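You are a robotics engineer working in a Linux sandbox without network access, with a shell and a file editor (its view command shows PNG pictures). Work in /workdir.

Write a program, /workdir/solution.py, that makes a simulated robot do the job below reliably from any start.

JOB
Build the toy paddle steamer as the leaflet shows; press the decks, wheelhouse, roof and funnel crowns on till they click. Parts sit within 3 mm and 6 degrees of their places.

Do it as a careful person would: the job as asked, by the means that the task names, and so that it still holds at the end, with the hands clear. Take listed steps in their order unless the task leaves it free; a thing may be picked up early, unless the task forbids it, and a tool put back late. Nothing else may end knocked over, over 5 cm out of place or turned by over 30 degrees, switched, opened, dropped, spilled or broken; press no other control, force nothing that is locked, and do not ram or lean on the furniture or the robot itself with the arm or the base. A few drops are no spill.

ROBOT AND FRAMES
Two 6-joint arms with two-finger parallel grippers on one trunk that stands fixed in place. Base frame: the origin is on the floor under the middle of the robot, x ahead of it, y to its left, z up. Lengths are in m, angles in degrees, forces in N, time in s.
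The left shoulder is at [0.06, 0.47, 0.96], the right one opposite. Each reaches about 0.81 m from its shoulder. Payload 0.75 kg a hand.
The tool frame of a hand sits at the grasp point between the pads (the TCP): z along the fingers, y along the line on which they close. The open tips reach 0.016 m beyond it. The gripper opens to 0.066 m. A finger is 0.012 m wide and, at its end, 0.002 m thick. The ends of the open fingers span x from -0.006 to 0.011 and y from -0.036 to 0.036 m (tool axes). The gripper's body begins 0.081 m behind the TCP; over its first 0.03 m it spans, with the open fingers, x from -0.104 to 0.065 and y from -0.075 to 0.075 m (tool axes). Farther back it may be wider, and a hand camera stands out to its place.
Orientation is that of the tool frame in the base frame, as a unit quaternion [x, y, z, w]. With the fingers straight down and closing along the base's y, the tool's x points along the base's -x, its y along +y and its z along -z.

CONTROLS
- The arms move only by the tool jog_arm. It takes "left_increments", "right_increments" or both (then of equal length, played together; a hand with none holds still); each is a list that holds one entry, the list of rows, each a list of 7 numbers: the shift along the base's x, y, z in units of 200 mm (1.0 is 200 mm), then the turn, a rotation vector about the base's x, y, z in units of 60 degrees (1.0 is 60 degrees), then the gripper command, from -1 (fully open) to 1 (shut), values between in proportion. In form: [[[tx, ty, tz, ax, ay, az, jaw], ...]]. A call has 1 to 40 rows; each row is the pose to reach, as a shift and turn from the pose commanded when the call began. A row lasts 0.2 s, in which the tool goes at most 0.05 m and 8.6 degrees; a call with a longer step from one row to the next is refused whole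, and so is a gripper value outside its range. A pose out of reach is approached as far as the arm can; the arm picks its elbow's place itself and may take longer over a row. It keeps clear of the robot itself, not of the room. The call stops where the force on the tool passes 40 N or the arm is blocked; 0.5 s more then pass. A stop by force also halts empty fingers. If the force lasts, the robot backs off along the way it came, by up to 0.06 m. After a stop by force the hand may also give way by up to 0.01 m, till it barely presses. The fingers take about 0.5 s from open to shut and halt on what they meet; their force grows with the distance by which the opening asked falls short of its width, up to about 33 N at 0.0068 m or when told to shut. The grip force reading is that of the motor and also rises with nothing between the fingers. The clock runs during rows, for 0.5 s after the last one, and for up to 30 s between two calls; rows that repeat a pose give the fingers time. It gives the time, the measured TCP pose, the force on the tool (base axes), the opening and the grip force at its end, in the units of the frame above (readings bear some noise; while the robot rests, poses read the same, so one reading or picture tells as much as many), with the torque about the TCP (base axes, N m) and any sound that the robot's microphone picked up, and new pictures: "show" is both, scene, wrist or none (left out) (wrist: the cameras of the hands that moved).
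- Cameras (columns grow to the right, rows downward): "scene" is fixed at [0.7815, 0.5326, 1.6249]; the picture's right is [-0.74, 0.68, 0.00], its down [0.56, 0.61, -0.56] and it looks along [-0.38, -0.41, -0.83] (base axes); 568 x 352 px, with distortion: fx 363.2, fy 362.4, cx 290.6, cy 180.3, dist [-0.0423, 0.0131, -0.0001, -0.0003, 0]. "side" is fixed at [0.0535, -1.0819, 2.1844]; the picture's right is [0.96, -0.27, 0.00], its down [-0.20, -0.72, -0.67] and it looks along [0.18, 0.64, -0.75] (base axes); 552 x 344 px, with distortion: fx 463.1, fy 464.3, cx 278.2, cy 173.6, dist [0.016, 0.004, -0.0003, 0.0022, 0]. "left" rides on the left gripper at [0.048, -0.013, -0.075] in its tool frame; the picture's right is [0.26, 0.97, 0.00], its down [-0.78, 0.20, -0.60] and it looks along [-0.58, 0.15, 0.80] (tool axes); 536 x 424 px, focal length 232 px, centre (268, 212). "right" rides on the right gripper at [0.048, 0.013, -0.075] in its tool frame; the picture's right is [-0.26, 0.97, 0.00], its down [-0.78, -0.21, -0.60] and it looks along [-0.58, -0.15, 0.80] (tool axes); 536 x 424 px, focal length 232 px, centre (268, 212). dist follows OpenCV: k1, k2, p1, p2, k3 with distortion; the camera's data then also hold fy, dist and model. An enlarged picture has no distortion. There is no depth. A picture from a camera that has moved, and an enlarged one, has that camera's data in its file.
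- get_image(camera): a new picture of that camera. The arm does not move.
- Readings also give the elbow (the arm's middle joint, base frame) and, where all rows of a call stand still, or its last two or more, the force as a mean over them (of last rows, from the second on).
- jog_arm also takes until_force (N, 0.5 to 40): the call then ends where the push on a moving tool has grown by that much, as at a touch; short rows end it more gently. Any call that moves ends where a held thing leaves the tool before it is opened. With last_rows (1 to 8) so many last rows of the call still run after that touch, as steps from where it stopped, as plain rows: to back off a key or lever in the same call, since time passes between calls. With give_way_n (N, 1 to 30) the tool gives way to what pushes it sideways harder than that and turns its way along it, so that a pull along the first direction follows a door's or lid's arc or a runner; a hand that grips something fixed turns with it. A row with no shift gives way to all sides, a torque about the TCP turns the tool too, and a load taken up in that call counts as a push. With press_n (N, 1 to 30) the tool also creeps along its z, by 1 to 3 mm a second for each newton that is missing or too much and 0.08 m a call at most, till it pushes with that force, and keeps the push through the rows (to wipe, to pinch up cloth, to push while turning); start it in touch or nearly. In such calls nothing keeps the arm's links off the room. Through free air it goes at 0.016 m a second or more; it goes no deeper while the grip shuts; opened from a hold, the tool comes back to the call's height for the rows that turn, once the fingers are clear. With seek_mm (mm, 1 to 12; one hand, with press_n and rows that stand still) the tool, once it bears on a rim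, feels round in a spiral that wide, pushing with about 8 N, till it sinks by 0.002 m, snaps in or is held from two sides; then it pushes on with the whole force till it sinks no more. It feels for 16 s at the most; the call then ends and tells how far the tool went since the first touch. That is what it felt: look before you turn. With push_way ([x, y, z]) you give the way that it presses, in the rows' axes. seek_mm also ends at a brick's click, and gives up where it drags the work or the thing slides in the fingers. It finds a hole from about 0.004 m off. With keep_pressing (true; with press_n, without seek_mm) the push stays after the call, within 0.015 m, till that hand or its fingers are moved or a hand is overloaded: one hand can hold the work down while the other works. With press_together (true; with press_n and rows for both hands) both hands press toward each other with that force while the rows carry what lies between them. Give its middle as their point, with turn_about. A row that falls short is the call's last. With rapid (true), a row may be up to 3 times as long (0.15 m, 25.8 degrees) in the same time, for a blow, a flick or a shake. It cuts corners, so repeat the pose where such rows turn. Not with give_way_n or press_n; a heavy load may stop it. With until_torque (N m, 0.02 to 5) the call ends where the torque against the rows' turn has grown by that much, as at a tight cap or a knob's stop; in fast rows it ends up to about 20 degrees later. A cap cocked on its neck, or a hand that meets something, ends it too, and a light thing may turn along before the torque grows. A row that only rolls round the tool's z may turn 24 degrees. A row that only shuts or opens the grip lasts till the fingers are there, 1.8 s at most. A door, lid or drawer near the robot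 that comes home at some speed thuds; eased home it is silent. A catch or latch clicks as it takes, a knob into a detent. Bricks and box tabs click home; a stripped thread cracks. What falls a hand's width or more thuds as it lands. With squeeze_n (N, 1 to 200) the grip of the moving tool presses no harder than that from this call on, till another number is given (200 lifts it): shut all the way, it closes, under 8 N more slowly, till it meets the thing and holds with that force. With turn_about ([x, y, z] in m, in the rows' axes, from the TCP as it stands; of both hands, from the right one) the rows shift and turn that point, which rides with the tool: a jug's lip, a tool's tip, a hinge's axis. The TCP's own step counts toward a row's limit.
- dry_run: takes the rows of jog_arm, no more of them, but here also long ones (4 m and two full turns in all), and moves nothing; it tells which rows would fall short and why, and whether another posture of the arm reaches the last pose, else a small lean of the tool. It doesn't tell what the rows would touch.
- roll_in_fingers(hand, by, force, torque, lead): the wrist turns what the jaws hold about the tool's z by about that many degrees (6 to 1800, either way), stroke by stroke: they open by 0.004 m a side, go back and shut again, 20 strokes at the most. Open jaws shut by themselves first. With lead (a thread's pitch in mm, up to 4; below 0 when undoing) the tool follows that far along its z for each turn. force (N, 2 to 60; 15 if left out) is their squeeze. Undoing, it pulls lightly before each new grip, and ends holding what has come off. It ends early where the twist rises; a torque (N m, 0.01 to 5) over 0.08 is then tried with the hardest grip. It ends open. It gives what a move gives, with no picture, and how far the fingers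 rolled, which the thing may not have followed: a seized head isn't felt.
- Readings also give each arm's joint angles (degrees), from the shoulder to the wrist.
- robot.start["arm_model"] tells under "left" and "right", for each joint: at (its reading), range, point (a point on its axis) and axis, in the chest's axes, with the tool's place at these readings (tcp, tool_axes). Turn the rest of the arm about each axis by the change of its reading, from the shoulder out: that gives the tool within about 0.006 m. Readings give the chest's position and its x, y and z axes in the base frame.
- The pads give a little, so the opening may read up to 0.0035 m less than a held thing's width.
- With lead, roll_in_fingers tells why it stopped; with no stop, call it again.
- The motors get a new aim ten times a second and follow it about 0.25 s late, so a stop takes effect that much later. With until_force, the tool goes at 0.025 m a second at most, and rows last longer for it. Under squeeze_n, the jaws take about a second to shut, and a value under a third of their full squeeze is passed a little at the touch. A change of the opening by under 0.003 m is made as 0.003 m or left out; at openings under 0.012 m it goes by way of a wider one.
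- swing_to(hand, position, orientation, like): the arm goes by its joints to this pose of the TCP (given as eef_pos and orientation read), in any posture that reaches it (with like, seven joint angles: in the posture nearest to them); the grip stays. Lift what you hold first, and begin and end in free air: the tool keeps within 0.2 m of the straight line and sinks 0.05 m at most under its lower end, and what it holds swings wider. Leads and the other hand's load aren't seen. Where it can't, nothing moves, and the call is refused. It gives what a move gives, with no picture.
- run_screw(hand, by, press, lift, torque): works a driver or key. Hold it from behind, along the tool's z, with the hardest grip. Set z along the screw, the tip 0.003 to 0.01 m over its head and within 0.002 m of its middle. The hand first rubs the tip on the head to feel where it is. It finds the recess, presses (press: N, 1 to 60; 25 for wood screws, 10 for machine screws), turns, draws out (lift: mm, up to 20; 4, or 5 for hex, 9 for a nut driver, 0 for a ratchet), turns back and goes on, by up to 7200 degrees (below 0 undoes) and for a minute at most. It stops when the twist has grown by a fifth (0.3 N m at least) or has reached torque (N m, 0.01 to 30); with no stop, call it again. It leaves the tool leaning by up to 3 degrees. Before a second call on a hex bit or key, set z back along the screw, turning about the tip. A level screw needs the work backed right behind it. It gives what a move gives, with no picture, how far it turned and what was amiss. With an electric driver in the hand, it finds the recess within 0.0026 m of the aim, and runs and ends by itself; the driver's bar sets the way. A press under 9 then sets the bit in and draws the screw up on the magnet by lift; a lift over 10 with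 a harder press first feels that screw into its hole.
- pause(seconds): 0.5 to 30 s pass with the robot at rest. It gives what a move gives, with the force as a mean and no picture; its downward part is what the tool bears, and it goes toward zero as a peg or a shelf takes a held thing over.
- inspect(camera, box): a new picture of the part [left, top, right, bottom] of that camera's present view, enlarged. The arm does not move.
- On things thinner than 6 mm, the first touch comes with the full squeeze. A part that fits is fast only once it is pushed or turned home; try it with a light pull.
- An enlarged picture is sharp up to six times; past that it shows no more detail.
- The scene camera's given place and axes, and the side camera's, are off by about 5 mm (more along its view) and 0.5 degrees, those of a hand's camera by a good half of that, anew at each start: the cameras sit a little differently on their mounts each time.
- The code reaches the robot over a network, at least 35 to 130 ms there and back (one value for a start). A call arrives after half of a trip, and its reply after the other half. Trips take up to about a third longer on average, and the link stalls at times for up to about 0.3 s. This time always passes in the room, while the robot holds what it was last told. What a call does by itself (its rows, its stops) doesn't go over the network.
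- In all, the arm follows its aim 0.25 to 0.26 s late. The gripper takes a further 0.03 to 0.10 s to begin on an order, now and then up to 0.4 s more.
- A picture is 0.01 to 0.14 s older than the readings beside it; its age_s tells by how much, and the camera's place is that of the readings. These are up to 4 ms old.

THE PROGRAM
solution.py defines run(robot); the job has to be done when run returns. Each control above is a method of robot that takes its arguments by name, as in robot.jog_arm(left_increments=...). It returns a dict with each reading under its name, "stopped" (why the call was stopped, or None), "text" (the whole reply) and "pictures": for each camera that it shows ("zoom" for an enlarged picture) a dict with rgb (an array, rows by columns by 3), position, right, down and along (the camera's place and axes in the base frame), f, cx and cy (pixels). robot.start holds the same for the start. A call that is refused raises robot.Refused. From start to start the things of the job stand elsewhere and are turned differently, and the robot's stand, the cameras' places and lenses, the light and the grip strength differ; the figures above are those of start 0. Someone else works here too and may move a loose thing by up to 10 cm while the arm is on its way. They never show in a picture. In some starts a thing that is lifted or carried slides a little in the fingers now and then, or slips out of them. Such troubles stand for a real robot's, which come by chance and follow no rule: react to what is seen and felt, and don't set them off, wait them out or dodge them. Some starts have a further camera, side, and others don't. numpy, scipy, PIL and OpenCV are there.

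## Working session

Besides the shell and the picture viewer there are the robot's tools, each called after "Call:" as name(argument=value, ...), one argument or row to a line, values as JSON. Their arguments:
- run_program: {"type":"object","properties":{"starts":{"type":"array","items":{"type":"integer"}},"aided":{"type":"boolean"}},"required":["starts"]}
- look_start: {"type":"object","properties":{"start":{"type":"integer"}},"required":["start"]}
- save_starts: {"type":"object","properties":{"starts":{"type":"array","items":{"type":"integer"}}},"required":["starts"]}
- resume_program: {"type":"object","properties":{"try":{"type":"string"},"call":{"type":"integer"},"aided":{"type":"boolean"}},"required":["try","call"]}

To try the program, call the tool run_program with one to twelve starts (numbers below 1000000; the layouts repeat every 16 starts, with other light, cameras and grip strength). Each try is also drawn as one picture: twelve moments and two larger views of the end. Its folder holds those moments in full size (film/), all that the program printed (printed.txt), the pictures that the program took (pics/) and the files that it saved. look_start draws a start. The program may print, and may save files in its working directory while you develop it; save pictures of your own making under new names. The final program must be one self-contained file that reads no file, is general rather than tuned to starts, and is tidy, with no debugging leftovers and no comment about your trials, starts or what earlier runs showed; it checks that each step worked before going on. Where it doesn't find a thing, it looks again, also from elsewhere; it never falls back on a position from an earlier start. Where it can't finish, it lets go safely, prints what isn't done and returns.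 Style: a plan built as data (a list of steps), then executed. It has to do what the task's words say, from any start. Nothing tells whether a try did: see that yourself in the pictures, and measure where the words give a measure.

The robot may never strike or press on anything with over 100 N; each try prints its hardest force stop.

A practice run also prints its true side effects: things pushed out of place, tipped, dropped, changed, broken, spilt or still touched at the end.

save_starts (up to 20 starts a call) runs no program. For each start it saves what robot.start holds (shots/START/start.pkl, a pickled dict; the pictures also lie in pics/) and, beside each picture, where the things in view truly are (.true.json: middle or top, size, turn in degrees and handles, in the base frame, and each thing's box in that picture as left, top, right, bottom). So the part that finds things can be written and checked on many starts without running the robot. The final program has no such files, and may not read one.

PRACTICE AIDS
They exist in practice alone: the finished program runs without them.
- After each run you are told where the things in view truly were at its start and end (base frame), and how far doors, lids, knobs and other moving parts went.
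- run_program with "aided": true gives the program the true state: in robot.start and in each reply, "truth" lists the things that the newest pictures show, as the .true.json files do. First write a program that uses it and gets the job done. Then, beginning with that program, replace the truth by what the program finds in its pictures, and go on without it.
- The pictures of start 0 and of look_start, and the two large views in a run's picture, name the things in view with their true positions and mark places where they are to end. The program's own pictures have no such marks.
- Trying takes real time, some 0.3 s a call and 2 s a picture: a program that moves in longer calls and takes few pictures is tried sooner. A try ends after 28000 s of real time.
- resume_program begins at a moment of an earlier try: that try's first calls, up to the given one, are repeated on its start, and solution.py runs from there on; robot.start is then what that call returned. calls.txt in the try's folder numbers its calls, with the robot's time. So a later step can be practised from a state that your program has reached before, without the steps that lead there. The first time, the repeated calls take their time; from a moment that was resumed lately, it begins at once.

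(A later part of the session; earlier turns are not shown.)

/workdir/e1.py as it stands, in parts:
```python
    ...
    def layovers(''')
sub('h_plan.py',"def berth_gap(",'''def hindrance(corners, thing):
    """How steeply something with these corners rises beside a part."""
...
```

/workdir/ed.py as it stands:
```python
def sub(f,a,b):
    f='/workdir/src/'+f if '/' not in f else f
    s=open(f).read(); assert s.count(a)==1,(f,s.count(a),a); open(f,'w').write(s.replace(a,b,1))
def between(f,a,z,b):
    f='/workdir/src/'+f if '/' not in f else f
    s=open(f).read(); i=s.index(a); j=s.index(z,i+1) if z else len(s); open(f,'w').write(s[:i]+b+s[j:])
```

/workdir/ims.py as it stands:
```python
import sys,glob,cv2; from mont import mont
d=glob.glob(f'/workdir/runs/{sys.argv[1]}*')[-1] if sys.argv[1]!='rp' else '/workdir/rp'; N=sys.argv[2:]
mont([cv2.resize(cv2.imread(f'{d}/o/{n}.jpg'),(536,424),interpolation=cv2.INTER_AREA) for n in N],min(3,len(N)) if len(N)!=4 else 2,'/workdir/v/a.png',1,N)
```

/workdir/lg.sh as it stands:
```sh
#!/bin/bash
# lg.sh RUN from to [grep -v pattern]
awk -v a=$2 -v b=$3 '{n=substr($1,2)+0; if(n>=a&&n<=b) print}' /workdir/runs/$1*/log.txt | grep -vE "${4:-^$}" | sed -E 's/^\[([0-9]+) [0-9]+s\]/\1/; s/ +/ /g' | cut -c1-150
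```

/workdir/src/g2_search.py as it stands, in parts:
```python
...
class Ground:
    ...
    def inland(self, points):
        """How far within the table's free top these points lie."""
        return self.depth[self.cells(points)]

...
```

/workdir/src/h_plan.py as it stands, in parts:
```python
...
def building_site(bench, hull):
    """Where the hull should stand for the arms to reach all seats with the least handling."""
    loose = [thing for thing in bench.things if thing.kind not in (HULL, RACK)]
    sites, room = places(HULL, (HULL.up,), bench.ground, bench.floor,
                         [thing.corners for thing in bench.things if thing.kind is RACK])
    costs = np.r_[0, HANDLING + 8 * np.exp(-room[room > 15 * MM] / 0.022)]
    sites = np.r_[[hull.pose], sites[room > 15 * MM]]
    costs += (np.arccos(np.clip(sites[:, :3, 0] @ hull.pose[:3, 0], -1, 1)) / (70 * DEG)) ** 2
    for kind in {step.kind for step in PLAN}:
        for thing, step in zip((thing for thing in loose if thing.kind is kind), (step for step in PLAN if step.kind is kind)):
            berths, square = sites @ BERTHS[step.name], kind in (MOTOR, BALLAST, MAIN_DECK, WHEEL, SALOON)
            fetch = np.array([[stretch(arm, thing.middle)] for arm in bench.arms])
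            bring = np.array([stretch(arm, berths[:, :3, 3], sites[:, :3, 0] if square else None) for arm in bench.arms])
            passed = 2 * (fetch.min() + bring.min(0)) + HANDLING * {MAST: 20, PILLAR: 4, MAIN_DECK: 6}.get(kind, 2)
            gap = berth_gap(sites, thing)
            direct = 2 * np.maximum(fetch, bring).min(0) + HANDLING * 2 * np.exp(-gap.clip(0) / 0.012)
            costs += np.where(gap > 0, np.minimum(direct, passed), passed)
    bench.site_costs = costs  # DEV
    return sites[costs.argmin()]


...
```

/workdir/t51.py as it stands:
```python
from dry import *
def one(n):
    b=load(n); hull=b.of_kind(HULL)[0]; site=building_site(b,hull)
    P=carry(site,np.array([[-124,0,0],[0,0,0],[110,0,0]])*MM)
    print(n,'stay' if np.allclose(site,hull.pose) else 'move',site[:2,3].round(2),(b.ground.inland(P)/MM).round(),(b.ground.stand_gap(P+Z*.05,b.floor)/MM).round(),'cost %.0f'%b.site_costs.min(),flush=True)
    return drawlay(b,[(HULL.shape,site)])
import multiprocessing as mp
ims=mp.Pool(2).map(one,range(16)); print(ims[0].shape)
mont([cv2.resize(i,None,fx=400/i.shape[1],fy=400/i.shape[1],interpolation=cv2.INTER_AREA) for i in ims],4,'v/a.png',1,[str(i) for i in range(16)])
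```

View /workdir/v/a.png

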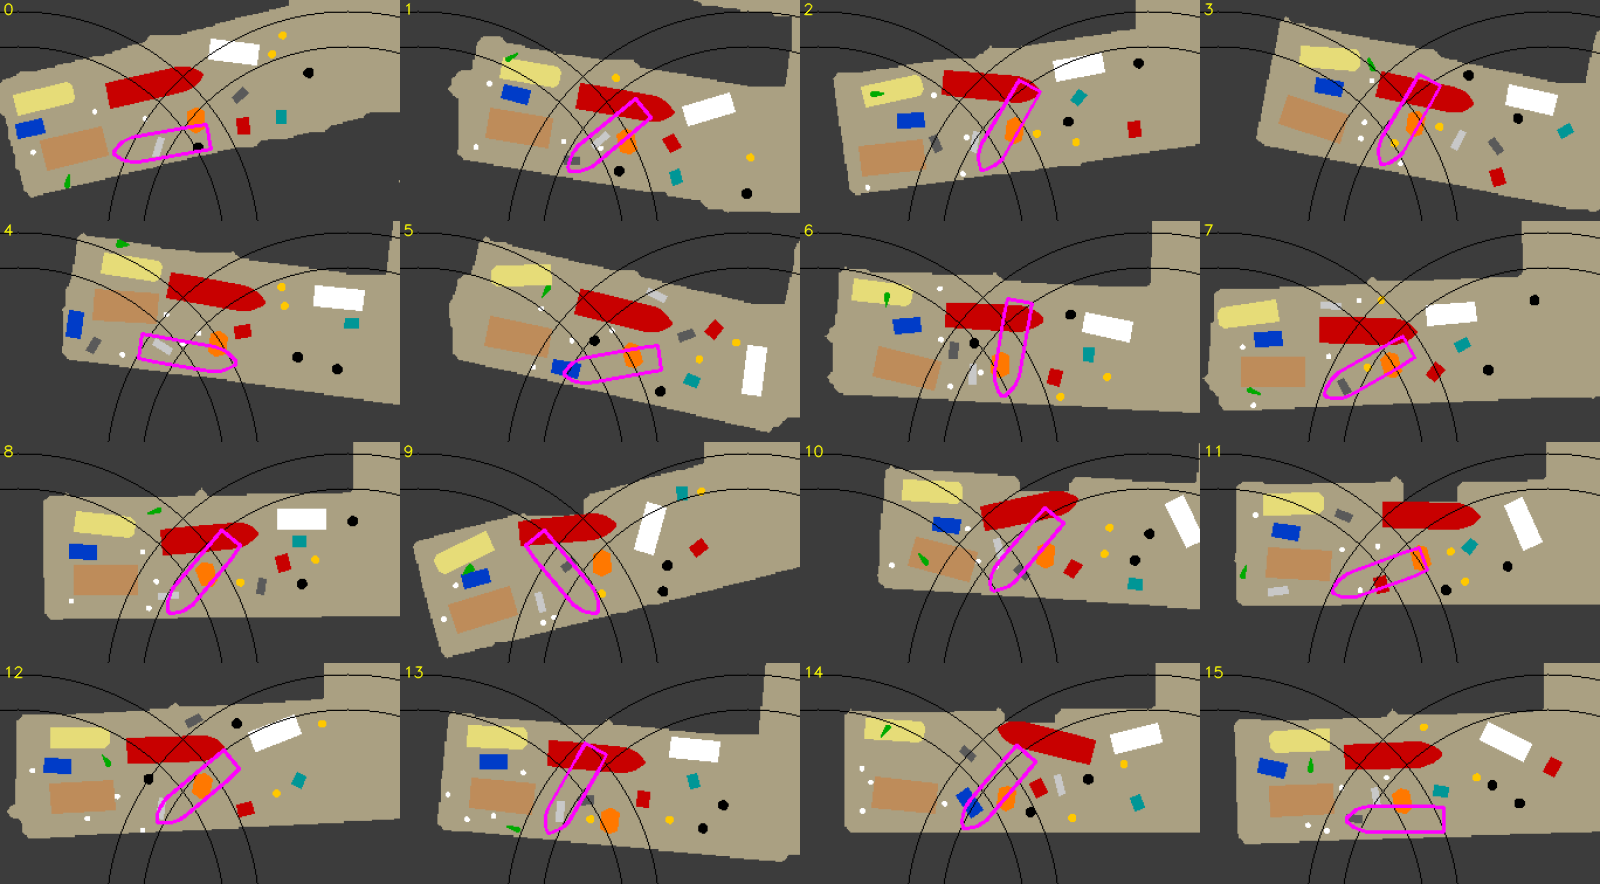

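```bash
cd /workdir && python - <<'E'
from ed import *
sub('h_plan.py','''            costs += np.where(gap > 0, np.minimum(direct, passed), passed)
''','''            costs += np.where(gap > 0, np.minimum(direct, passed), passed)
            costs += 5 * np.exp(-bench.ground.inland(berths[:, :3, 3]) / 0.07)
''')
E
python t51.py | sort -n
```

```text
(189, 342, 3)
0 move [0.46 0.05] [118. 146. 172.] [229. 203. 179.] cost 106
1 move [ 0.43 -0.08] [170. 177. 170.] [173. 173. 173.] cost 124
2 move [ 0.43 -0.06] [ 92. 145.  40.] [ 99. 204. 294.] cost 97
3 move [ 0.43 -0.11] [126. 155.  98.] [138. 196. 249.] cost 114
4 move [ 0.43 -0.16] [163. 109.  40.] [168. 234. 293.] cost 149
5 move [ 0.38 -0.08] [165.  95.  37.] [184. 244. 297.] cost 105
6 move [ 0.42 -0.08] [ 69. 155.  46.] [ 83. 195. 290.] cost 96
7 move [0.4  0.02] [ 76. 144. 144.] [261. 203. 151.] cost 89
8 move [ 0.42 -0.06] [120. 136.  52.] [129. 210. 282.] cost 85
9 move [0.42 0.02] [ 99. 148. 136.] [244. 199. 158.] cost 79
10 move [ 0.46 -0.13] [100. 125.  48.] [145. 218. 283.] cost 155
11 move [0.4  0.02] [128.  84.  48.] [222. 258. 289.] cost 110
12 move [0.43 0.  ] [168. 128. 100.] [188. 218. 245.] cost 99
13 move [0.42 0.03] [ 84. 144.  44.] [ 91. 192. 278.] cost 88
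14 move [ 0.42 -0.05] [116. 120.  48.] [156. 224. 285.] cost 100
15 move [ 0.38 -0.05] [144. 104.  72.] [206. 238. 268.] cost 99
```

```bash
cd /workdir && (python dry.py 0 1 3 4 > v/d1.txt 2>&1 & python dry.py 7 9 12 15 > v/d2.txt 2>&1; wait); cat v/d1.txt v/d2.txt; cp src/h_plan.py /tmp/h_new.py; cp old/src_ctx9a/h_plan.py src/; (python dry.py 0 1 3 4 > v/d1.txt 2>&1 & python dry.py 7 9 12 15 > v/d2.txt 2>&1; wait); echo OLD; cat v/d1.txt v/d2.txt; cp /tmp/h_new.py src/h_plan.py
```

```text
0 13s 23 legs  padd>:r8/7 pill>:l9/5 hull>:l15/10 hull:l7/10 moto:r15/15 ball:l15/0 uppe:r12/25 whee:r15/35 roof>:r16/5
1 17s 25 legs  roof>:r6/5 padd>:r7/2 ball>:r10/10 hull:r6/5 ball:r16/0 flag>:l12/15 main>:l43/55 main:r23/35 salo:l17/30
3 8s 24 legs  funn>:r6/5 padd>:r7/7 funn>:r7/5 hull:r6/5 ball:r15/0 main>:l32/30 salo:l15/35 crow:r14/15 flag:l28/40
TOW 18.000914237278494 [-0.04  0.02 -0.  ] [-0.06  0.04  0.01] 34.00000000000002
4 24s 25 legs FAIL ['flag'] funn>:r6/5 roof>:r7/5 padd>:r7/3 hull:r7/10 moto>:l23/5 ball:r19/15 mast>:l26/31 main>:l45/35 main:r23/35 salo:l26/45 pill:l12/30 mast:l29/60
7 14s 23 legs  padd>:r7/8 roof>:r8/5 funn>:l8/5 hull:l8/15 moto:l12/5 ball:l16/0 funn:l13/30
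9 10s 24 legs  padd>:r7/7 funn>:r7/5 moto>:l9/5 hull>:l15/15 hull:l7/10 moto:l15/15 ball:l16/0 whee:r13/20 flag:l49/60
12 8s 25 legs  padd>:r7/7 ball>:l9/5 crow>:l11/5 hull>:l16/15 hull:l6/10 moto>:r33/40 ball:l16/0
15 10s 24 legs  whee>:r7/5 padd>:r7/7 ball>:r9/10 moto>:r9/15 hull:r8/10 ball:r15/0 funn:r12/20
OLD
0 14s 22 legs  padd>:r7/7 crow>:r8/5 ball>:l8/5 hull:l7/10 ball:l15/0 roof:r12/20
1 14s 26 legs  padd>:r7/8 moto>:r8/5 ball>:r10/10 pill>:l11/10 hull:r6/5 ball:r15/0 flag>:l11/15 main>:l42/35 main:r21/30
3 10s 25 legs  funn>:r7/5 padd>:r8/7 pill>:l12/5 hull:r6/5 ball:r15/0 main>:l31/35 crow:r13/20 flag>:l29/40
TOW 18.000914237278494 [-0.04  0.02 -0.  ] [-0.06  0.04  0.01] 34.00000000000002
4 28s 26 legs FAIL ['flag'] roof>:r6/5 pill>:l9/10 ball>:r10/15 padd>:r11/8 hull:r7/10 ball:r16/0 mast>:l27/31 main:l19/25 padd:r19/32 mast>:r45/21 mast:r29/60 life>:l26/25 life:r13/25
7 14s 23 legs  padd>:r7/8 funn>:l7/5 moto>:l9/5 hull:l6/0 ball:l16/0 funn:l13/30
9 8s 22 legs  moto>:l8/5 funn>:l9/10 hull:l8/15 ball:l15/0 padd:l13/13 whee:r13/20 crow:r12/30 flag:l56/55
12 8s 24 legs  padd>:r7/7 ball>:l8/5 hull>:r17/20 hull:r6/5 moto>:r32/40 ball:l17/0 pill:l13/30
15 10s 24 legs  whee>:r7/5 padd>:r7/7 ball>:r9/10 moto>:r9/15 hull:r7/10 ball:r15/0 funn:r12/20
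```

```bash
cd /workdir && grep -nE "LEG|MISHAP|mouth" runs/044_start31/log.txt | grep -A14 -m1 "LEG funnel" | cut -c1-140
```

```text
505:[552 608s] LEG funnel -> aft funnel right cost 5.2 tilt 5/5 skew 0 pinch [ 0.  0. 30.] spare [16. 16.] [ 0.45 -0.26] [ 0.34 -0.06] real 
524:[572 628s] mouth [-0.5  0.3 14.7]
534:[582 639s] LEG funnel -> forward funnel right cost 12.2 tilt 20/20 skew 0 pinch [ 0.  0. 30.] spare [16. 16.] [ 0.59 -0.11] [ 0.34 -0.04
556:[605 670s] mouth [ 0.2 -0.3 15.1]
572:[621 685s] mouth [-0.  -0.5 13.5]
587:[635 697s] mouth [ 0.6 -0.2 14.4]
603:[648 708s] mouth [-0.6 -0.  15.7]
619:[663 722s] mouth [ 0.2  1.5 15.1]
634:[678 734s] mouth [ 0.3 -1.2 15.4]
639:[682 739s] MISHAP the funnel does not go in
648:[691 754s] mouth [0.7 0.2 3. ]
662:[715 773s] LEG funnel -> forward funnel right cost 13.3 tilt 25/25 skew 0 pinch [ 0.  0. 30.] spare [16. 16.] [ 0.58 -0.12] [ 0.34 -0.04
681:[736 808s] mouth [ 0.4  0.2 13.4]
691:[746 819s] LEG wheelhouse -> wheelhouse right cost 5.4 tilt 5/5 skew 0 pinch [ 0. -0. 12.] spare [16. 16.] [ 0.47 -0.62] [0.33 0.01] rea
711:[767 846s] mouth [-0.4 -0.4  7.9]
```

```bash
cd /workdir && ./lg.sh 044_start31 572 746 approach | cut -c1-120 | grep -vE "^(6[3-7][0-9]) look"
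```

```text
572 mouth [-0.5 0.3 14.7]
573 down 11.0 [-0.2 0.7 11.4] F [0.8, -0.1, 1.7] 
574 down 7.4 [0.3 0.2 7.8] F [-0.2, 0.5, 1.9] 
575 down 3.7 [-0.6 0.2 4. ] F [0.8, 1.2, 0.5] 
576 down 0.0 [-0. 0.5 0.8] F [0.5, 0.6, -0.2] 
577 push 8 [-0.4 0.4 0.1] F [1.5, 1.1, 4.6] 
578 push 15 [-0.6 0.4 0. ] F [1.0, 2.6, 13.8] 
579 push 3 [-0.6 0.5 0. ] F [1.1, 1.1, 5.4] 
582 look hull 0.92 d0.4/0.3; upper deck 0.91 d0.0/0.1; funnel 0.97 d0.6/0.4
582 PLACED aft funnel funnel [-0.2 0.6 0.3] [-0.3 -0.2 0.1]
582 LEG funnel -> forward funnel right cost 12.2 tilt 20/20 skew 0 pinch [ 0. 0. 30.] spare [16. 16.] [ 0.59 -0.11] [ 0.
584 look funnel 0.94 d0.3/0.1
586 look funnel 0.91 d0.8/0.1
591 look funnel 0.92 d0.6/0.1
592 grip 17.6 19.0
594 look funnel 0.89 d0.8/0.9
594 inhand [-0.7 -0.4 -0.2 -0.5 -0.7 0.1]
597 JUMP funnel 0.68>0.71
597 look hull 0.69 d0.3/0.3; upper deck 0.72 d0.3/0.2; funnel 0.68 d2.6/1.9
599 look hull 0.84 d0.4/0.0; upper deck 0.80 d0.1/0.1; funnel 0.78 d1.5/2.4
601 look hull 0.73 d0.1/0.0; upper deck 0.70 d0.1/0.0; funnel 0.78 d0.5/0.6
605 mouth [ 0.2 -0.3 15.1]
606 down 11.3 [ 0.2 0.2 13.7] F [0.1, -0.7, 3.5] 
607 down 7.5 [ 0.7 -0.6 13.4] F [-1.6, -1.4, 7.5] 
608 push 8 [ 0.6 -0.4 13.4] F [2.9, 2.9, 6.9] 
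609 push 13 [ 0.5 -0.3 13.4] F [1.0, 1.9, 9.7] 
611 look funnel 0.81 d0.3/0.5
611 inhand [-0.4 -0.7 -0. 0.6 -4.8 1.7]
613 look hull 0.65 d0.6/0.1; upper deck 0.74 d0.3/0.1; funnel 0.79 d0.7/0.8
615 look hull 0.83 d0.5/0.1; upper deck 0.80 d0.1/0.0; funnel 0.84 d0.3/0.5
617 look hull 0.69 d0.0/0.0; upper deck 0.67 d0.0/0.0; funnel 0.79 d0.2/0.2
621 mouth [-0. -0.5 13.5]
622 down 9.0 [ 0.6 -0.4 13.4] F [-0.2, -2.0, 6.4] 
623 push 8 [ 0.6 -0.4 13.4] F [1.1, -0.1, 6.2] 
624 push 13 [ 0.5 -0.3 13.4] F [-0.1, 0.5, 9.5] 
626 look funnel 0.72 d0.2/0.4
626 inhand [-0.5 -0.7 -0.4 1.7 -6.3 1.4]
628 look hull 0.65 d0.5/0.1; upper deck 0.75 d0.3/0.0; funnel 0.65 d0.2/0.1
630 JUMP funnel 0.83>0.71
635 mouth [ 0.6 -0.2 14.4]
636 down 10.8 [ 0.8 -0.1 13.6] F [-1.3, -2.2, 3.9] 
637 push 8 [ 0.8 -0. 13.5] F [2.5, 0.5, 8.6] 
638 push 13 [ 0.8 0.1 13.5] F [2.9, 2.7, 10.6] 
640 inhand [-0.6 -0.8 -0.6 2.2 -6.2 1.1]
642 JUMP hull 0.67>0.58
642 JUMP funnel 0.72>0.63
644 JUMP funnel 0.83>0.76
648 mouth [-0.6 -0. 15.7]
649 down 11.7 [-0.2 -0.8 13.6] F [0.0, 0.1, 6.6] 
650 down 7.8 [ 0.1 -1. 13.7] F [-1.7, -2.8, 8.5] 
651 push 8 [ 0.2 -1. 13.7] F [0.4, 0.8, 7.1] 
652 push 13 [ 0.1 -0.8 13.6] F [1.4, 1.8, 8.1] 
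654 inhand [-0.6 -0.8 -0.2 -0.8 -5.8 1. ]
658 JUMP funnel 0.82>0.74
663 mouth [ 0.2 1.5 15.1]
664 down 11.3 [-0. 2.1 13.4] F [-2.6, -4.4, 4.3] 
665 down 7.5 [ 1. 1.2 13.4] F [-1.4, -2.3, 7.2] 
666 push 8 [ 1. 1.1 13.3] F [2.8, 1.2, 8.0] 
667 push 13 [ 0.7 1.5 13.3] F [2.2, 2.5, 11.2] 
669 inhand [-0.6 -0.8 -0.2 -2.2 -6. 1. ]
678 mouth [ 0.3 -1.2 15.4]
679 down 11.6 [-0. -0.9 13.9] F [-0.6, -0.5, 3.4] 
680 down 7.7 [ 0.7 -1.6 13.9] F [-1.5, -1.0, 7.1] 
681 push 8 [ 0.8 -1.8 13.9] F [0.9, 1.3, 8.9] 
682 push 13 [ 0.8 -1.6 13.9] F [3.7, 2.2, 10.7] 
682 MISHAP the funnel does not go in
684 look funnel 0.80 d0.1/0.1
684 inhand [-0.6 -0.8 -0.2 -1.9 -6. 0.9]
688 look funnel 0.80 d0.2/0.0
690 JUMP funnel 0.82>0.76
690 look funnel 0.82 d1.8/2.3
691 mouth [0.7 0.2 3. ]
692 down 1.0 [-0.4 -0.2 0.8] F [0.6, 0.7, 1.7] 
695 look funnel 0.94 d3.5/0.6
695 PLACED table funnel [-0.4 -3. 0. ] [0. 0. 0.6]
715 adopt boat 0 least 0.58 [0.89 0.82 0.86 0.87] [ 0.335 -0.016 0.743] [0. 0. 1.]
715 adopt boat 1 least 0.86 [0.57 0.58 0.69 0.54] [ 0.338 -0.035 0.743] [-0. -0. 1.]
715 adopt boat 1 least 0.86 [0.83 0.89 0.87 0.86] [ 0.335 -0.016 0.743] [0. 0. 1.]
715 adopt boat 1 least 0.86 [0.58 0.57 0.7 0.55] [ 0.338 -0.035 0.743] [-0. -0. 1.]
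715 adopt boat 1 least 0.86 [0.89 0.86 0.82 0.87] [ 0.335 -0.016 0.743] [ 0. -0. 1.]
715 adopt boat 1 least 0.86 [0.57 0.58 0.69 0.54] [ 0.338 -0.035 0.743] [-0. -0. 1.]
715 adopt boat 1 least 0.86 [0.37 0.82 0.86 0.89] [ 0.335 -0.016 0.743] [ 0. -0. 1.]
715 adopt boat 1 least 0.86 [0.3 0.34 0.2 0.25] [0.332 0.007 0.743] [0. 0. 1.]
715 adopt boat 1 least 0.86 [0.83 0.86 0.89 0.87] [ 0.335 -0.016 0.743] [ 0. -0. 1.]
715 hunt []
715 LEG funnel -> forward funnel right cost 13.3 tilt 25/25 skew 0 pinch [ 0. 0. 30.] spare [16. 16.] [ 0.58 -0.12] [ 0.
717 look funnel 0.91 d0.2/0.0
719 look funnel 0.91 d0.3/0.1
722 look funnel 0.92 d0.5/0.1
723 grip 17.4 19.0
725 look funnel 0.91 d1.2/0.4
725 inhand [ 0.4 0.6 0.9 -0.1 -0.5 0.1]
728 look hull 0.68 d0.4/0.1; upper deck 0.74 d0.2/0.0; funnel 0.72 d0.5/0.1
730 look hull 0.73 d0.4/0.0; upper deck 0.73 d0.0/0.0; funnel 0.80 d0.1/0.1
732 look hull 0.69 d0.2/0.0; upper deck 0.83 d0.0/0.0; funnel 0.82 d0.1/0.0
736 mouth [ 0.4 0.2 13.4]
737 down 8.9 [ 0.1 0.3 11.6] F [-1.6, -1.5, 3.6] 
738 push 8 [-1.4 2.2 8.6] F [0.6, 1.6, 0.3] 
739 down 4.5 [-1.1 0.8 4.5] F [-1.0, -0.9, 1.6] 
740 down 0.0 [-0.6 0.1 0.7] F [0.2, -1.1, 1.6] 
741 push 8 [-0.9 0.5 0.6] F [0.9, 2.7, 5.0] 
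742 push 15 [-1.9 1.9 0.6] F [1.7, 1.4, 10.3] 
743 push 3 [-1.8 2. 0.6] F [1.3, 0.5, 0.7] 
746 look hull 0.49 d0.5/0.2; upper deck 0.65 d0.5/0.2; funnel 0.82 d0.8/0.1
746 PLACED forward funnel funnel [-0. 0.3 0.8] [-0. 0.1 -0.1]
746 LEG wheelhouse -> wheelhouse right cost 5.4 tilt 5/5 skew 0 pinch [ 0. -0. 12.] spare [16. 16.] [ 0.47 -0.62] [0.33 
```

```bash
cd /workdir && python ims.py 044_start31 594 597 601 617 732 746; cat src/d_sight.py
```

```text
from c_parts import *


# ---------------------------------------------------------------- pictures

WOOD = np.array([0.80, 0.69, 0.53], np.float32)     # the table's colour once balanced

# Ranges of hue (degrees), saturation and value in a balanced picture.
COLOURS = {
    'table': ((27, 38), (0.26, 0.56), (0.25, 1.20)),
    'beech': ((26, 38), (0.36, 0.72), (0.25, 1.20)),
    'red': ((-15, 10), (0.40, 1.00), (0.14, 1.30)),
    'orange': ((13, 27), (0.68, 1.00), (0.22, 1.30)),
    'yellow': ((35, 58), (0.64, 1.00), (0.25, 1.40)),
    'cream': ((42, 58), (0.41, 0.85), (0.40, 1.40)),
    'brass': ((33, 58), (0.38, 0.90), (0.32, 1.40)),
    'green': ((85, 142), (0.33, 1.00), (0.12, 1.20)),
    'teal': ((152, 198), (0.30, 1.00), (0.12, 1.20)),
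    'blue': ((208, 242), (0.35, 1.00), (0.14, 1.30)),
    'brown': ((16, 27), (0.60, 0.95), (0.18, 0.68)),
    'white': ((-180, 180), (0.00, 0.21), (0.50, 2.00)),
    'pale': ((-180, 180), (0.00, 0.28), (0.45, 2.00)),
    'steel': ((-180, 180), (0.00, 0.17), (0.45, 2.00)),
    'grey': ((-180, 180), (0.00, 0.22), (0.18, 0.62)),
    'dusk': ((-180, 180), (0.00, 1.00), (0.00, 0.50)),
    'black': ((-180, 180), (0.00, 1.00), (0.00, 0.28)),
}


def misfit(colour, hsv):
    """How far each of these pixels lies outside a colour's range; 1 is clearly outside."""
    if colour == 'striped':
        return np.minimum(misfit('orange', hsv), misfit('white', hsv))
    (h0, h1), (s0, s1), (v0, v1) = COLOURS[colour]
    hue = 180 - abs(180 - abs(hsv[..., 0] - (h0 + h1) / 2)) - (h1 - h0) / 2
    saturation = np.maximum(s0 - hsv[..., 1], hsv[..., 1] - s1)
    value = np.maximum(v0 - hsv[..., 2], hsv[..., 2] - v1)
    return np.maximum(hue / 4, np.maximum(saturation, value) / 0.08).clip(0)


def likeness(colour, hsv):
    """How well (0 to 1) each of these pixels passes for a colour."""
    return (1 - misfit(colour, hsv)).clip(0)


def shaded(colours, normals, up):
    """These colours of surfaces as they appear: metal is bright only where it faces up."""
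    return np.where(np.isin(colours, METALS) & (normals @ up < 0.5), 'dusk', colours)


def camera_pose(picture):
    axes = np.array([picture['right'], picture['down'], picture['along']], float).T
    return frame(picture['position'], turn(turn_vector(axes)))


def wood_colour(picture):
    """The colour that the table has in a picture which shows much of it."""
    pixels = picture['rgb'][::4, ::4].astype(np.float32) / 255
    hue, saturation, value = cv2.split(cv2.cvtColor(pixels, cv2.COLOR_RGB2HSV))
    wooden = (abs(hue - 39) < 17) & (abs(saturation - 0.33) < 0.19) & (value > 0.35)
    return np.median(pixels[wooden & (value >= np.percentile(value[wooden], 30))], axis=0)


def sharpened(whole, tiles):
    """A picture at twice its size, with (box, enlarged picture) tiles pasted in."""
    rgb = cv2.resize(whole['rgb'], None, fx=2, fy=2, interpolation=cv2.INTER_CUBIC)
    for (left, top, right, bottom), tile in tiles:
        part = rgb[2 * top:2 * bottom, 2 * left:2 * right]
        part[:] = np.minimum(cv2.resize(tile['rgb'], part.shape[1::-1]) * (part.mean() / tile['rgb'].mean()), 255)
    return dict(whole, rgb=rgb, **{key: 2 * whole[key] for key in ('f', 'cx', 'cy')})


class Picture:
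    """A hand camera's picture, colour-balanced on the table's wood."""

    def __init__(self, picture, wood):
        self.focal, self.up = picture['f'], camera_pose(picture)[2, :3]
        self.centre = np.array([picture['cx'], picture['cy']]) - 0.5
        raw = cv2.GaussianBlur(picture['rgb'].astype(np.float32) / 255, (0, 0), 0.8)
        self.size = np.array(raw.shape[1::-1])
        self.rgb = raw * (WOOD / wood)

    def hsv(self):
        return cv2.cvtColor(self.rgb, cv2.COLOR_RGB2HSV)

    def map_of(self, colour):
        """How well each pixel passes for a colour, its surroundings considered."""
        like = likeness(colour, self.hsv)
        if colour == 'striped':
            for stripe in ('orange', 'white'):
                like *= ndimage.maximum_filter(like * likeness(stripe, self.hsv), round(self.focal / 12))
            like = ndimage.grey_closing(like, 5)
        if colour == 'pale':
            around = cv2.medianBlur((self.hsv[..., 1] * 255).astype(np.uint8), min(round(self.focal / 5) | 1, 255))
            like *= np.clip((np.minimum(around / 255, 0.4) - self.hsv[..., 1] - 0.035) / 0.05, 0, 1)
        return like

    def project(self, points):
        """The pixels of points given in the camera's frame."""
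        return points[..., :2] / np.maximum(points[..., 2:], 0.005) * self.focal + self.centre

    def rays(self, pixels):
        flat = (pixels - self.centre) / self.focal
        return unit(np.concatenate([flat, np.ones_like(flat[..., :1])], -1))

    def shows(self, pixels, border=3):
        return ((pixels >= border) & (pixels <= self.size - 1 - border)).all(-1)

    def sample(self, pixels):
        return cv2.remap(self.rgb, pixels.astype(np.float32), None, cv2.INTER_LINEAR,
                         borderMode=cv2.BORDER_REPLICATE)


# ---------------------------------------------------------------- fitting a shape to edges

class Outline:
    """Points on the edges that a shape would show; poses are in the camera's frame."""

    def __init__(self, picture, shape, pose, others):
        segments = shape.segments(-pose[:3, 3] @ pose[:3, :3])
        distance = length(carry(pose, shape.middle))
        which, along = dotted(segments, max(shape.radius / 45, 1 * MM, 3 * distance / picture.focal))
        step = segments[which, 1] - segments[which, 0]
        local = segments[which, 0] + along[:, None] * step
        points = carry(pose, local)
        placed = [(shape, pose)] + others
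        rows = np.flatnonzero(picture.shows(picture.project(points)))
        step = unit(step) @ pose[:3, :3].T
        grazing = 1 / np.maximum(length(np.cross(step, unit(points))), 0.25)
        rows = rows[cast(placed, unit(points[rows]))[0] > length(points[rows]) - 1.3 * MM * grazing[rows]]
        points, step, count = points[rows], step[rows], len(rows)
        pixels = picture.project(points)
        tangent = unit(picture.project(points + step * 0.1 * MM) - pixels)
        across = tangent[:, ::-1] * (1, -1)
        gap = np.maximum(0.4 * MM * picture.focal / points[:, 2:], 1.3)
        sides = np.concatenate([pixels - gap * across, pixels + gap * across])
        depth, owner, colour, normal = (
            values.reshape(2, count, *values.shape[1:]) for values in cast(placed, picture.rays(sides)))
        depth, colour = np.minimum(depth, 9) - length(points), shaded(colour, normal, picture.up)
        slack = (1.5 * MM + 4 * gap[:, 0] * points[:, 2] / picture.focal) * grazing[rows]
        rim = (colour[0] != colour[1]) | (owner[0] != owner[1])
        crease = (np.sum(normal[0] * normal[1], -1) < 0.8) | (abs(depth[0] - depth[1]) > slack)
        own = ((owner == 0) & (abs(depth) < 1.5 * slack)).any(0)
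        covered = ((owner > 0) & (depth < -slack)).any(0)
        keep = (rim | crease) & own & ~covered
        self.which, self.along = which[rows][keep], along[rows][keep]
        self.local, self.pixels, self.across = local[rows][keep], pixels[keep], across[keep]
        self.colours = colour[:, keep]
        self.contrast = self.colours[0] != self.colours[1]

    def evidence(self, picture, reach):
        """For each point, how much each offset across the edge looks like that edge.

        Gives the scores (zero but at gradient peaks) and the offsets' sub-pixel places.
        """
        steps = np.arange(-reach - 3, reach + 4)
        grid = self.pixels[:, None] + steps[:, None] * self.across[:, None]
        along = (self.across[:, ::-1] * (1, -1))[:, None]
        rgb = (picture.sample(grid - along) + picture.sample(grid + along)) / 2
        slope = length(rgb[:, 2:] - rgb[:, :-2])
        before, here, after = slope[:, 1:-3], slope[:, 2:-2], slope[:, 3:-1]
        peak = (here >= before) & (here > after)
        place = steps[3:-3] + np.where(peak, (after - before) / (4 * here - 2 * (before + after) + 1e-9), 0)
        hsv = cv2.cvtColor(rgb, cv2.COLOR_RGB2HSV)
        misfits = np.zeros((2,) + rgb.shape[:2])
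        for colour in set(self.colours.ravel()):
            for side, chosen in enumerate(self.colours == colour):
                misfits[side, chosen] = misfit(colour, hsv[chosen])
        own = np.minimum([misfits[0, :, :-6], misfits[1, :, 6:]], [misfits[0, :, 1:-5], misfits[1, :, 5:-1]])
        beyond = np.stack([misfits[0, :, 6:], misfits[1, :, :-6]])
        distinct = (beyond - own).clip(0, 1) * (1 - own / 6)
        like = np.where(self.contrast[:, None], np.maximum(1 - own, distinct), 1 - own / 3).clip(0)
        like = np.where((self.colours == 'table')[..., None], np.maximum(like, 0.7 * beyond[::-1].clip(0, 1)), like)
        fitting = np.prod(0.15 + 0.85 * like, 0)
        strength = here ** 2 / (here ** 2 + 0.045 ** 2)
        return peak * strength * fitting * np.where(self.contrast, 1, 0.6)[:, None], place

    def offsets(self, picture, pose):
        """The points' offsets across their edges at this pose, and the rates by twist."""
        points = carry(pose, self.local)
        offset = np.sum((picture.project(points) - self.pixels) * self.across, 1)
        depth = points[:, 2:]
        rate = np.c_[self.across, -np.sum(self.across * points[:, :2] / depth, 1)] * picture.focal / depth
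        return offset, np.c_[rate, np.cross(points - pose[:3, 3], rate)]


@dataclass
class Fit:
    pose: np.ndarray            # in the camera's frame
    information: np.ndarray     # what the edges tell about a twist of that pose
    pull: np.ndarray            # and which way they pull it
    quality: float              # the share of the outline that was found
    closeness: float            # the share that it matches exactly
    outline: Outline


DRAWS = np.random.default_rng(0).standard_normal((5, 400, 6))


def root(covariance):
    values, vectors = np.linalg.eigh(covariance)
    return vectors * np.sqrt(np.maximum(values, 1e-14))


def best_draw(score, rates, start):
    """The whitened twist near `start` under which the outline meets most evidence."""
    reach = score.shape[1] // 2
    rows = np.arange(0, len(score), 1 + len(score) // 200)
    score, rates = score[rows], rates[rows]
    steps = np.arange(-reach, reach + 1)
    best, mean, scatter = start, start, np.eye(6) * 1.2
    for draws in DRAWS:
        blur = max(1.0, 0.35 * np.median(length(rates @ scatter)))
        kernel = np.exp(-0.5 * ((steps[:, None] - steps) / blur) ** 2)
        soft = np.pad((score ** 3 @ kernel ** 3) ** (1 / 3), ((0, 0), (1, 1)))
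        tries = np.vstack([best, mean + draws @ scatter.T])
        columns = np.clip(np.rint((tries - start) @ rates.T).astype(int) + reach + 1, 0, 2 * reach + 2)
        merit = soft[np.arange(len(rows)), columns].mean(1) - 0.004 * np.sum(tries ** 2, 1)
        elite = tries[np.argsort(-merit)[:20]]
        best, mean = elite[0], elite[:8].mean(0)
        scatter = root((elite - mean).T @ (elite - mean) / len(elite) + 0.03 * scatter @ scatter.T)
    return best


def damped(score, misses, tolerance):
    """The edges' scores, lowered the more the farther they lie from where they should."""
    return score / (1 + (misses / tolerance[:, None]) ** 2 / 2) ** 2


def fit_shape(picture, shape, pose, covariance, others):
    """Fit a shape to the picture's edges, from a pose known to within `covariance`."""
    scale = root(covariance)
    state = np.zeros(6)
    for coarse in (True, True, False):
        outline = Outline(picture, shape, nudged(pose, scale @ state), others)
        if len(outline.local) < 12:
            return None
        rates = outline.offsets(picture, nudged(pose, scale @ state))[1] @ scale
        doubt = np.percentile(length(rates), 80)
        score, place = outline.evidence(picture, int(np.clip(3 * doubt + 4, 6, 60)) if coarse else 6)
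        if coarse:
            state = best_draw(score, rates, state)
        sharp, lenient = np.hypot(0.35, np.outer((0.12, 0.3), MM * picture.focal / carry(pose, outline.local)[:, 2]))
        rows = np.arange(len(score))
        for width in (4, 3, 2, 1.5, 1.5):
            offset, rates = outline.offsets(picture, nudged(pose, scale @ state))
            misses = place - offset[:, None]
            merits = damped(score, misses, width * sharp)
            miss, merit = misses[rows, merits.argmax(1)], merits.max(1)
            weight = merit / sharp ** 2 / (1 + merit.sum() / 30)
            information, pull = rates.T @ (rates * weight[:, None]), rates.T @ (weight * miss)
            change = np.linalg.solve(scale.T @ information @ scale + np.eye(6), scale.T @ pull - state)
            state = state + change
        if np.percentile(abs(offset), 90) < 2.5:
            break
    outline.merit, outline.miss = merit, miss  # DEV
    shares = np.minimum([damped(score, misses, 1.5 * lenient).max(1) / 0.3, merit / 0.4], 1)
    quality, closeness = np.average(shares, 1, np.where(outline.contrast, 1, 0.3))
    return Fit(nudged(pose, scale @ state), information, pull - information @ scale @ change, quality, closeness, outline)
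```

View /workdir/v/a.png

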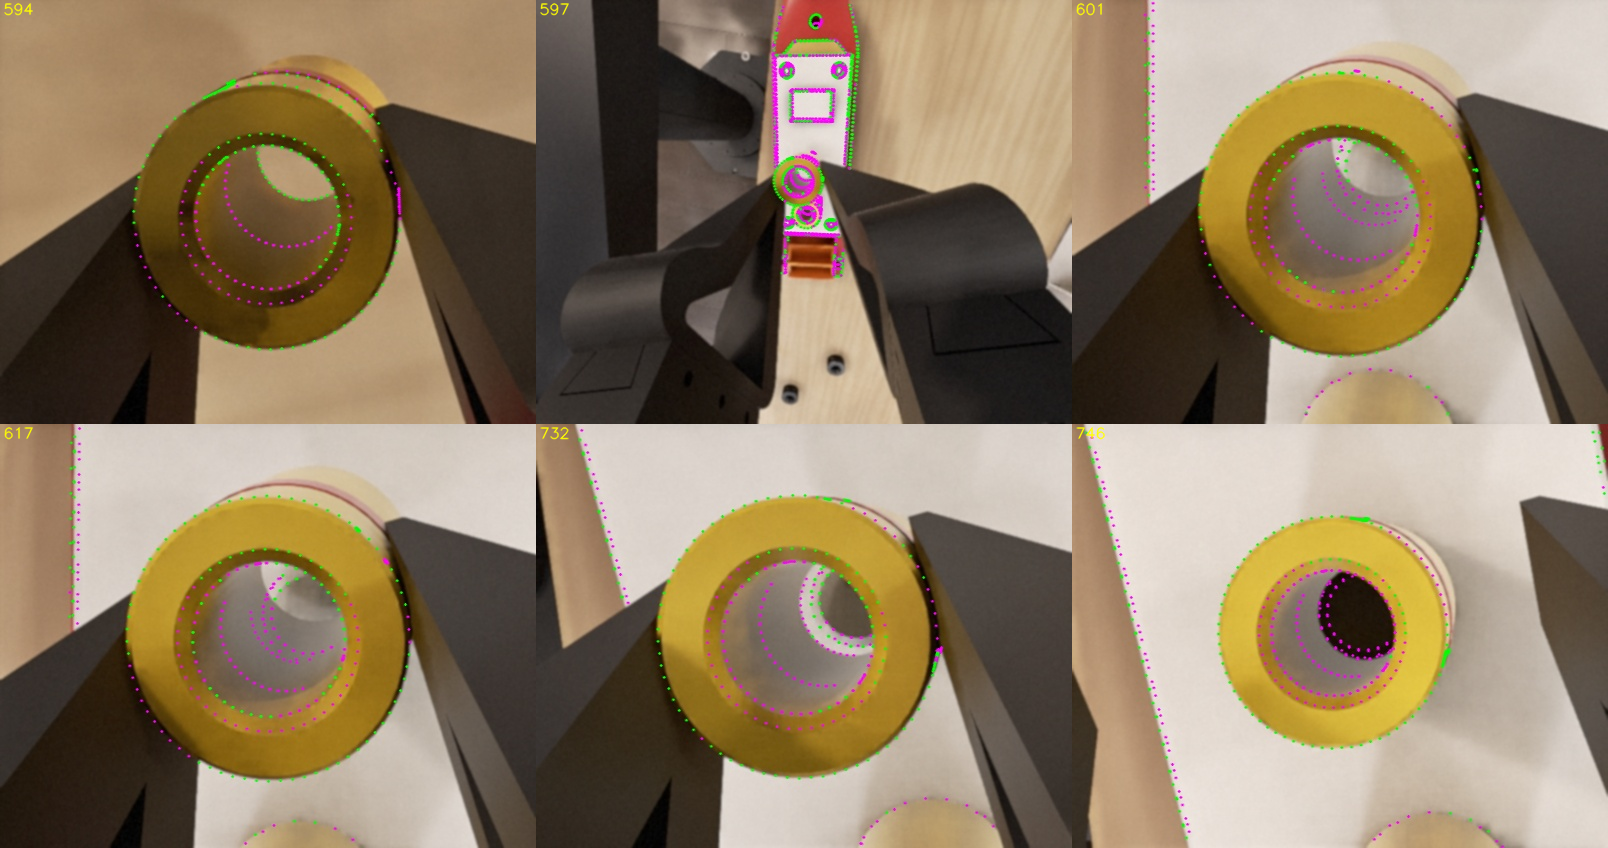

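```bash
cd /workdir && cat src/g_bench.py; sed -n '/^def cast/,/^$/p;' src/b_solids.py; ls t*.py | tr '\n' ' '
```

```text
from f_arm import *


# ---------------------------------------------------------------- the things on the table

class Thing(Node):
    def __init__(self, kind, parent, base, covariance):
        super().__init__(parent.belief, parent, base, covariance)
        self.kind, self.shape = kind, kind.shape
        self.riders, self.whole = [], kind.shape

    def take_aboard(self, part):
        """From now on be recognised together with a part that was fitted."""
        pose = inverse(self.pose) @ part.pose
        self.riders.append(part)
        self.whole = Shape(*self.whole.solids, *(solid.moved(pose, part.kind is not WHEEL) for solid in part.shape.solids))

    @property
    def corners(self):
        return carry(self.pose, self.shape.corners)

    @property
    def middle(self):
        return carry(self.pose, self.shape.middle)

    @property
    def upright(self):
        return abs(self.pose[2, 2]) > 0.95


class View(Picture):
    """A picture together with how the arm stood when it was taken."""

    def __init__(self, picture, wood, arm):
        super().__init__(picture, wood)
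        arm.read_picture(picture)
        self.arm, self.angles, self.fingers = arm, arm.angles, arm.fingers

    @property
    def camera(self):
        return self.arm.pose_at(self.angles) @ self.arm.camera.local

    def scene(self, things):
        """The things and the fingers as (shape, pose in the camera's frame)."""
        inward = inverse(self.camera)
        return ([(thing.shape, inward @ thing.pose) for thing in things]
                + [(self.fingers, inverse(self.arm.camera.local))])

    def covers(self, things):
        """For each colour, a generous mask of where the things and the fingers have it."""
        masks = {}
        for shape, pose in self.scene(things):
            for solid in shape.solids:
                corners = carry(pose, solid.body.corners)
                if corners[:, 2].min() > 0 or shape is self.fingers:
                    polygon = cv2.convexHull(np.rint(self.project(corners)).astype(np.int32))
                    mask = masks.setdefault(solid.colour, np.zeros(self.size[::-1], np.uint8))
                    cv2.polylines(cv2.fillConvexPoly(mask, polygon, 1), [polygon], True, 1, 3 + round(self.focal / 150))
        return masks


GOOD_FIT = 0.58


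class Bench:
    """The table, the things on it and the two arms, as far as they are known."""

    def __init__(self, robot):
        self.robot, self.belief = robot, Belief()
        self.table = Node(self.belief, None, at(z=740), spread(0, 0, 10, 0, 0, 0))
        self.arms = [Arm(robot, self.belief, side) for side in SHOULDERS]
        self.wood = {}
        self.things = []
        self.ground = None

    def note(self, *words): pass  # DEV
    def noted_fit(self, *words): pass  # DEV
    @property
    def floor(self):
        return self.table.pose[2, 3]

    def photograph(self, arm, points=None):
        """A picture from the arm's camera, enlarged about these points if any are given."""
        box = None
        if points is not None:
            whole = self.robot.start['pictures'][arm.side]
            size = np.array(whole['rgb'].shape[1::-1])
            seen = carry(inverse(arm.camera.pose), points)
            pixels = seen[:, :2] / np.maximum(seen[:, 2:], 0.01) * whole['f'] + (whole['cx'], whole['cy'])
            low, high = np.clip([pixels.min(0), pixels.max(0)], 0, size)
            half = size / 2 * np.clip(((high - low + 24) / size).max(), 1 / 6, 1)
            middle = np.clip((low + high) / 2, half, size - half)
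            if half[0] < 0.45 * size[0]:
                box = [round(value) for value in (*middle - half, *middle + half)]
        if box:
            picture = self.robot.inspect(camera=arm.side, box=box)['pictures']['zoom']
        else:
            picture = self.robot.get_image(camera=arm.side)['pictures'][arm.side]
        return View(picture, self.wood[arm], arm)

    def measure(self, view, thing, slack=None):
        """Refine a thing's pose from a view; tells how well it fits, or None if it is hidden.

        `slack` is the covariance of a jump that the thing may have made.
        """
        def fitted():
            fit = fit_shape(view, thing.whole, *thing.doubt_from(arm.camera), others)
            return fit if fit and len(fit.outline.local) >= 16 else None

        arm, others = view.arm, view.scene(other for other in self.things if other not in [thing] + thing.riders)
        arm.suppose(view.angles)
        fit = fitted()
        if fit and slack is not None:
            covariance = self.belief.covariance.copy()
            thing.loosen(slack)
            rival = fitted()
            if rival and rival.quality > GOOD_FIT and rival.closeness > fit.closeness + 0.03 + 8 / len(rival.outline.local):
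                self.note('JUMP', thing.kind.name, '%.2f>%.2f' % (rival.quality, fit.quality))  # DEV
                fit = rival
            else:
                self.belief.covariance = covariance
        self.noted_fit(view, thing, fit)  # DEV
        if fit and fit.quality > GOOD_FIT:
            self.belief.absorb(arm.camera, thing, fit.pose, fit.information, fit.pull)
        arm.suppose(arm.angles)
        return fit.quality if fit else None

    def measure_fingers(self, view):
        """Find from the fingers' picture how the camera sits on its hand."""
        arm = view.arm
        fit = fit_shape(view, view.fingers, *arm.tool.doubt_from(arm.camera), [])
        if fit and fit.quality > GOOD_FIT:
            self.belief.absorb(arm.camera, arm.tool, fit.pose, fit.information / 3, fit.pull / 3)
def cast(placed, rays):
    """Trace unit rays from the origin to (shape, pose) pairs.

t1.py t10.py t11.py t12.py t13.py t14.py t15.py t16.py t17.py t18.py t19.py t2.py t20.py t21.py t22.py t23.py t24.py t25.py t26.py t27.py t28.py t29.py t3.py t30.py t31.py t32.py t33.py t34.py t35.py t36.py t37.py t38.py t39.py t4.py t5.py t50.py t51.py t6.py t7.py t8.py t9.py tp.py tx.py txt.py 
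```

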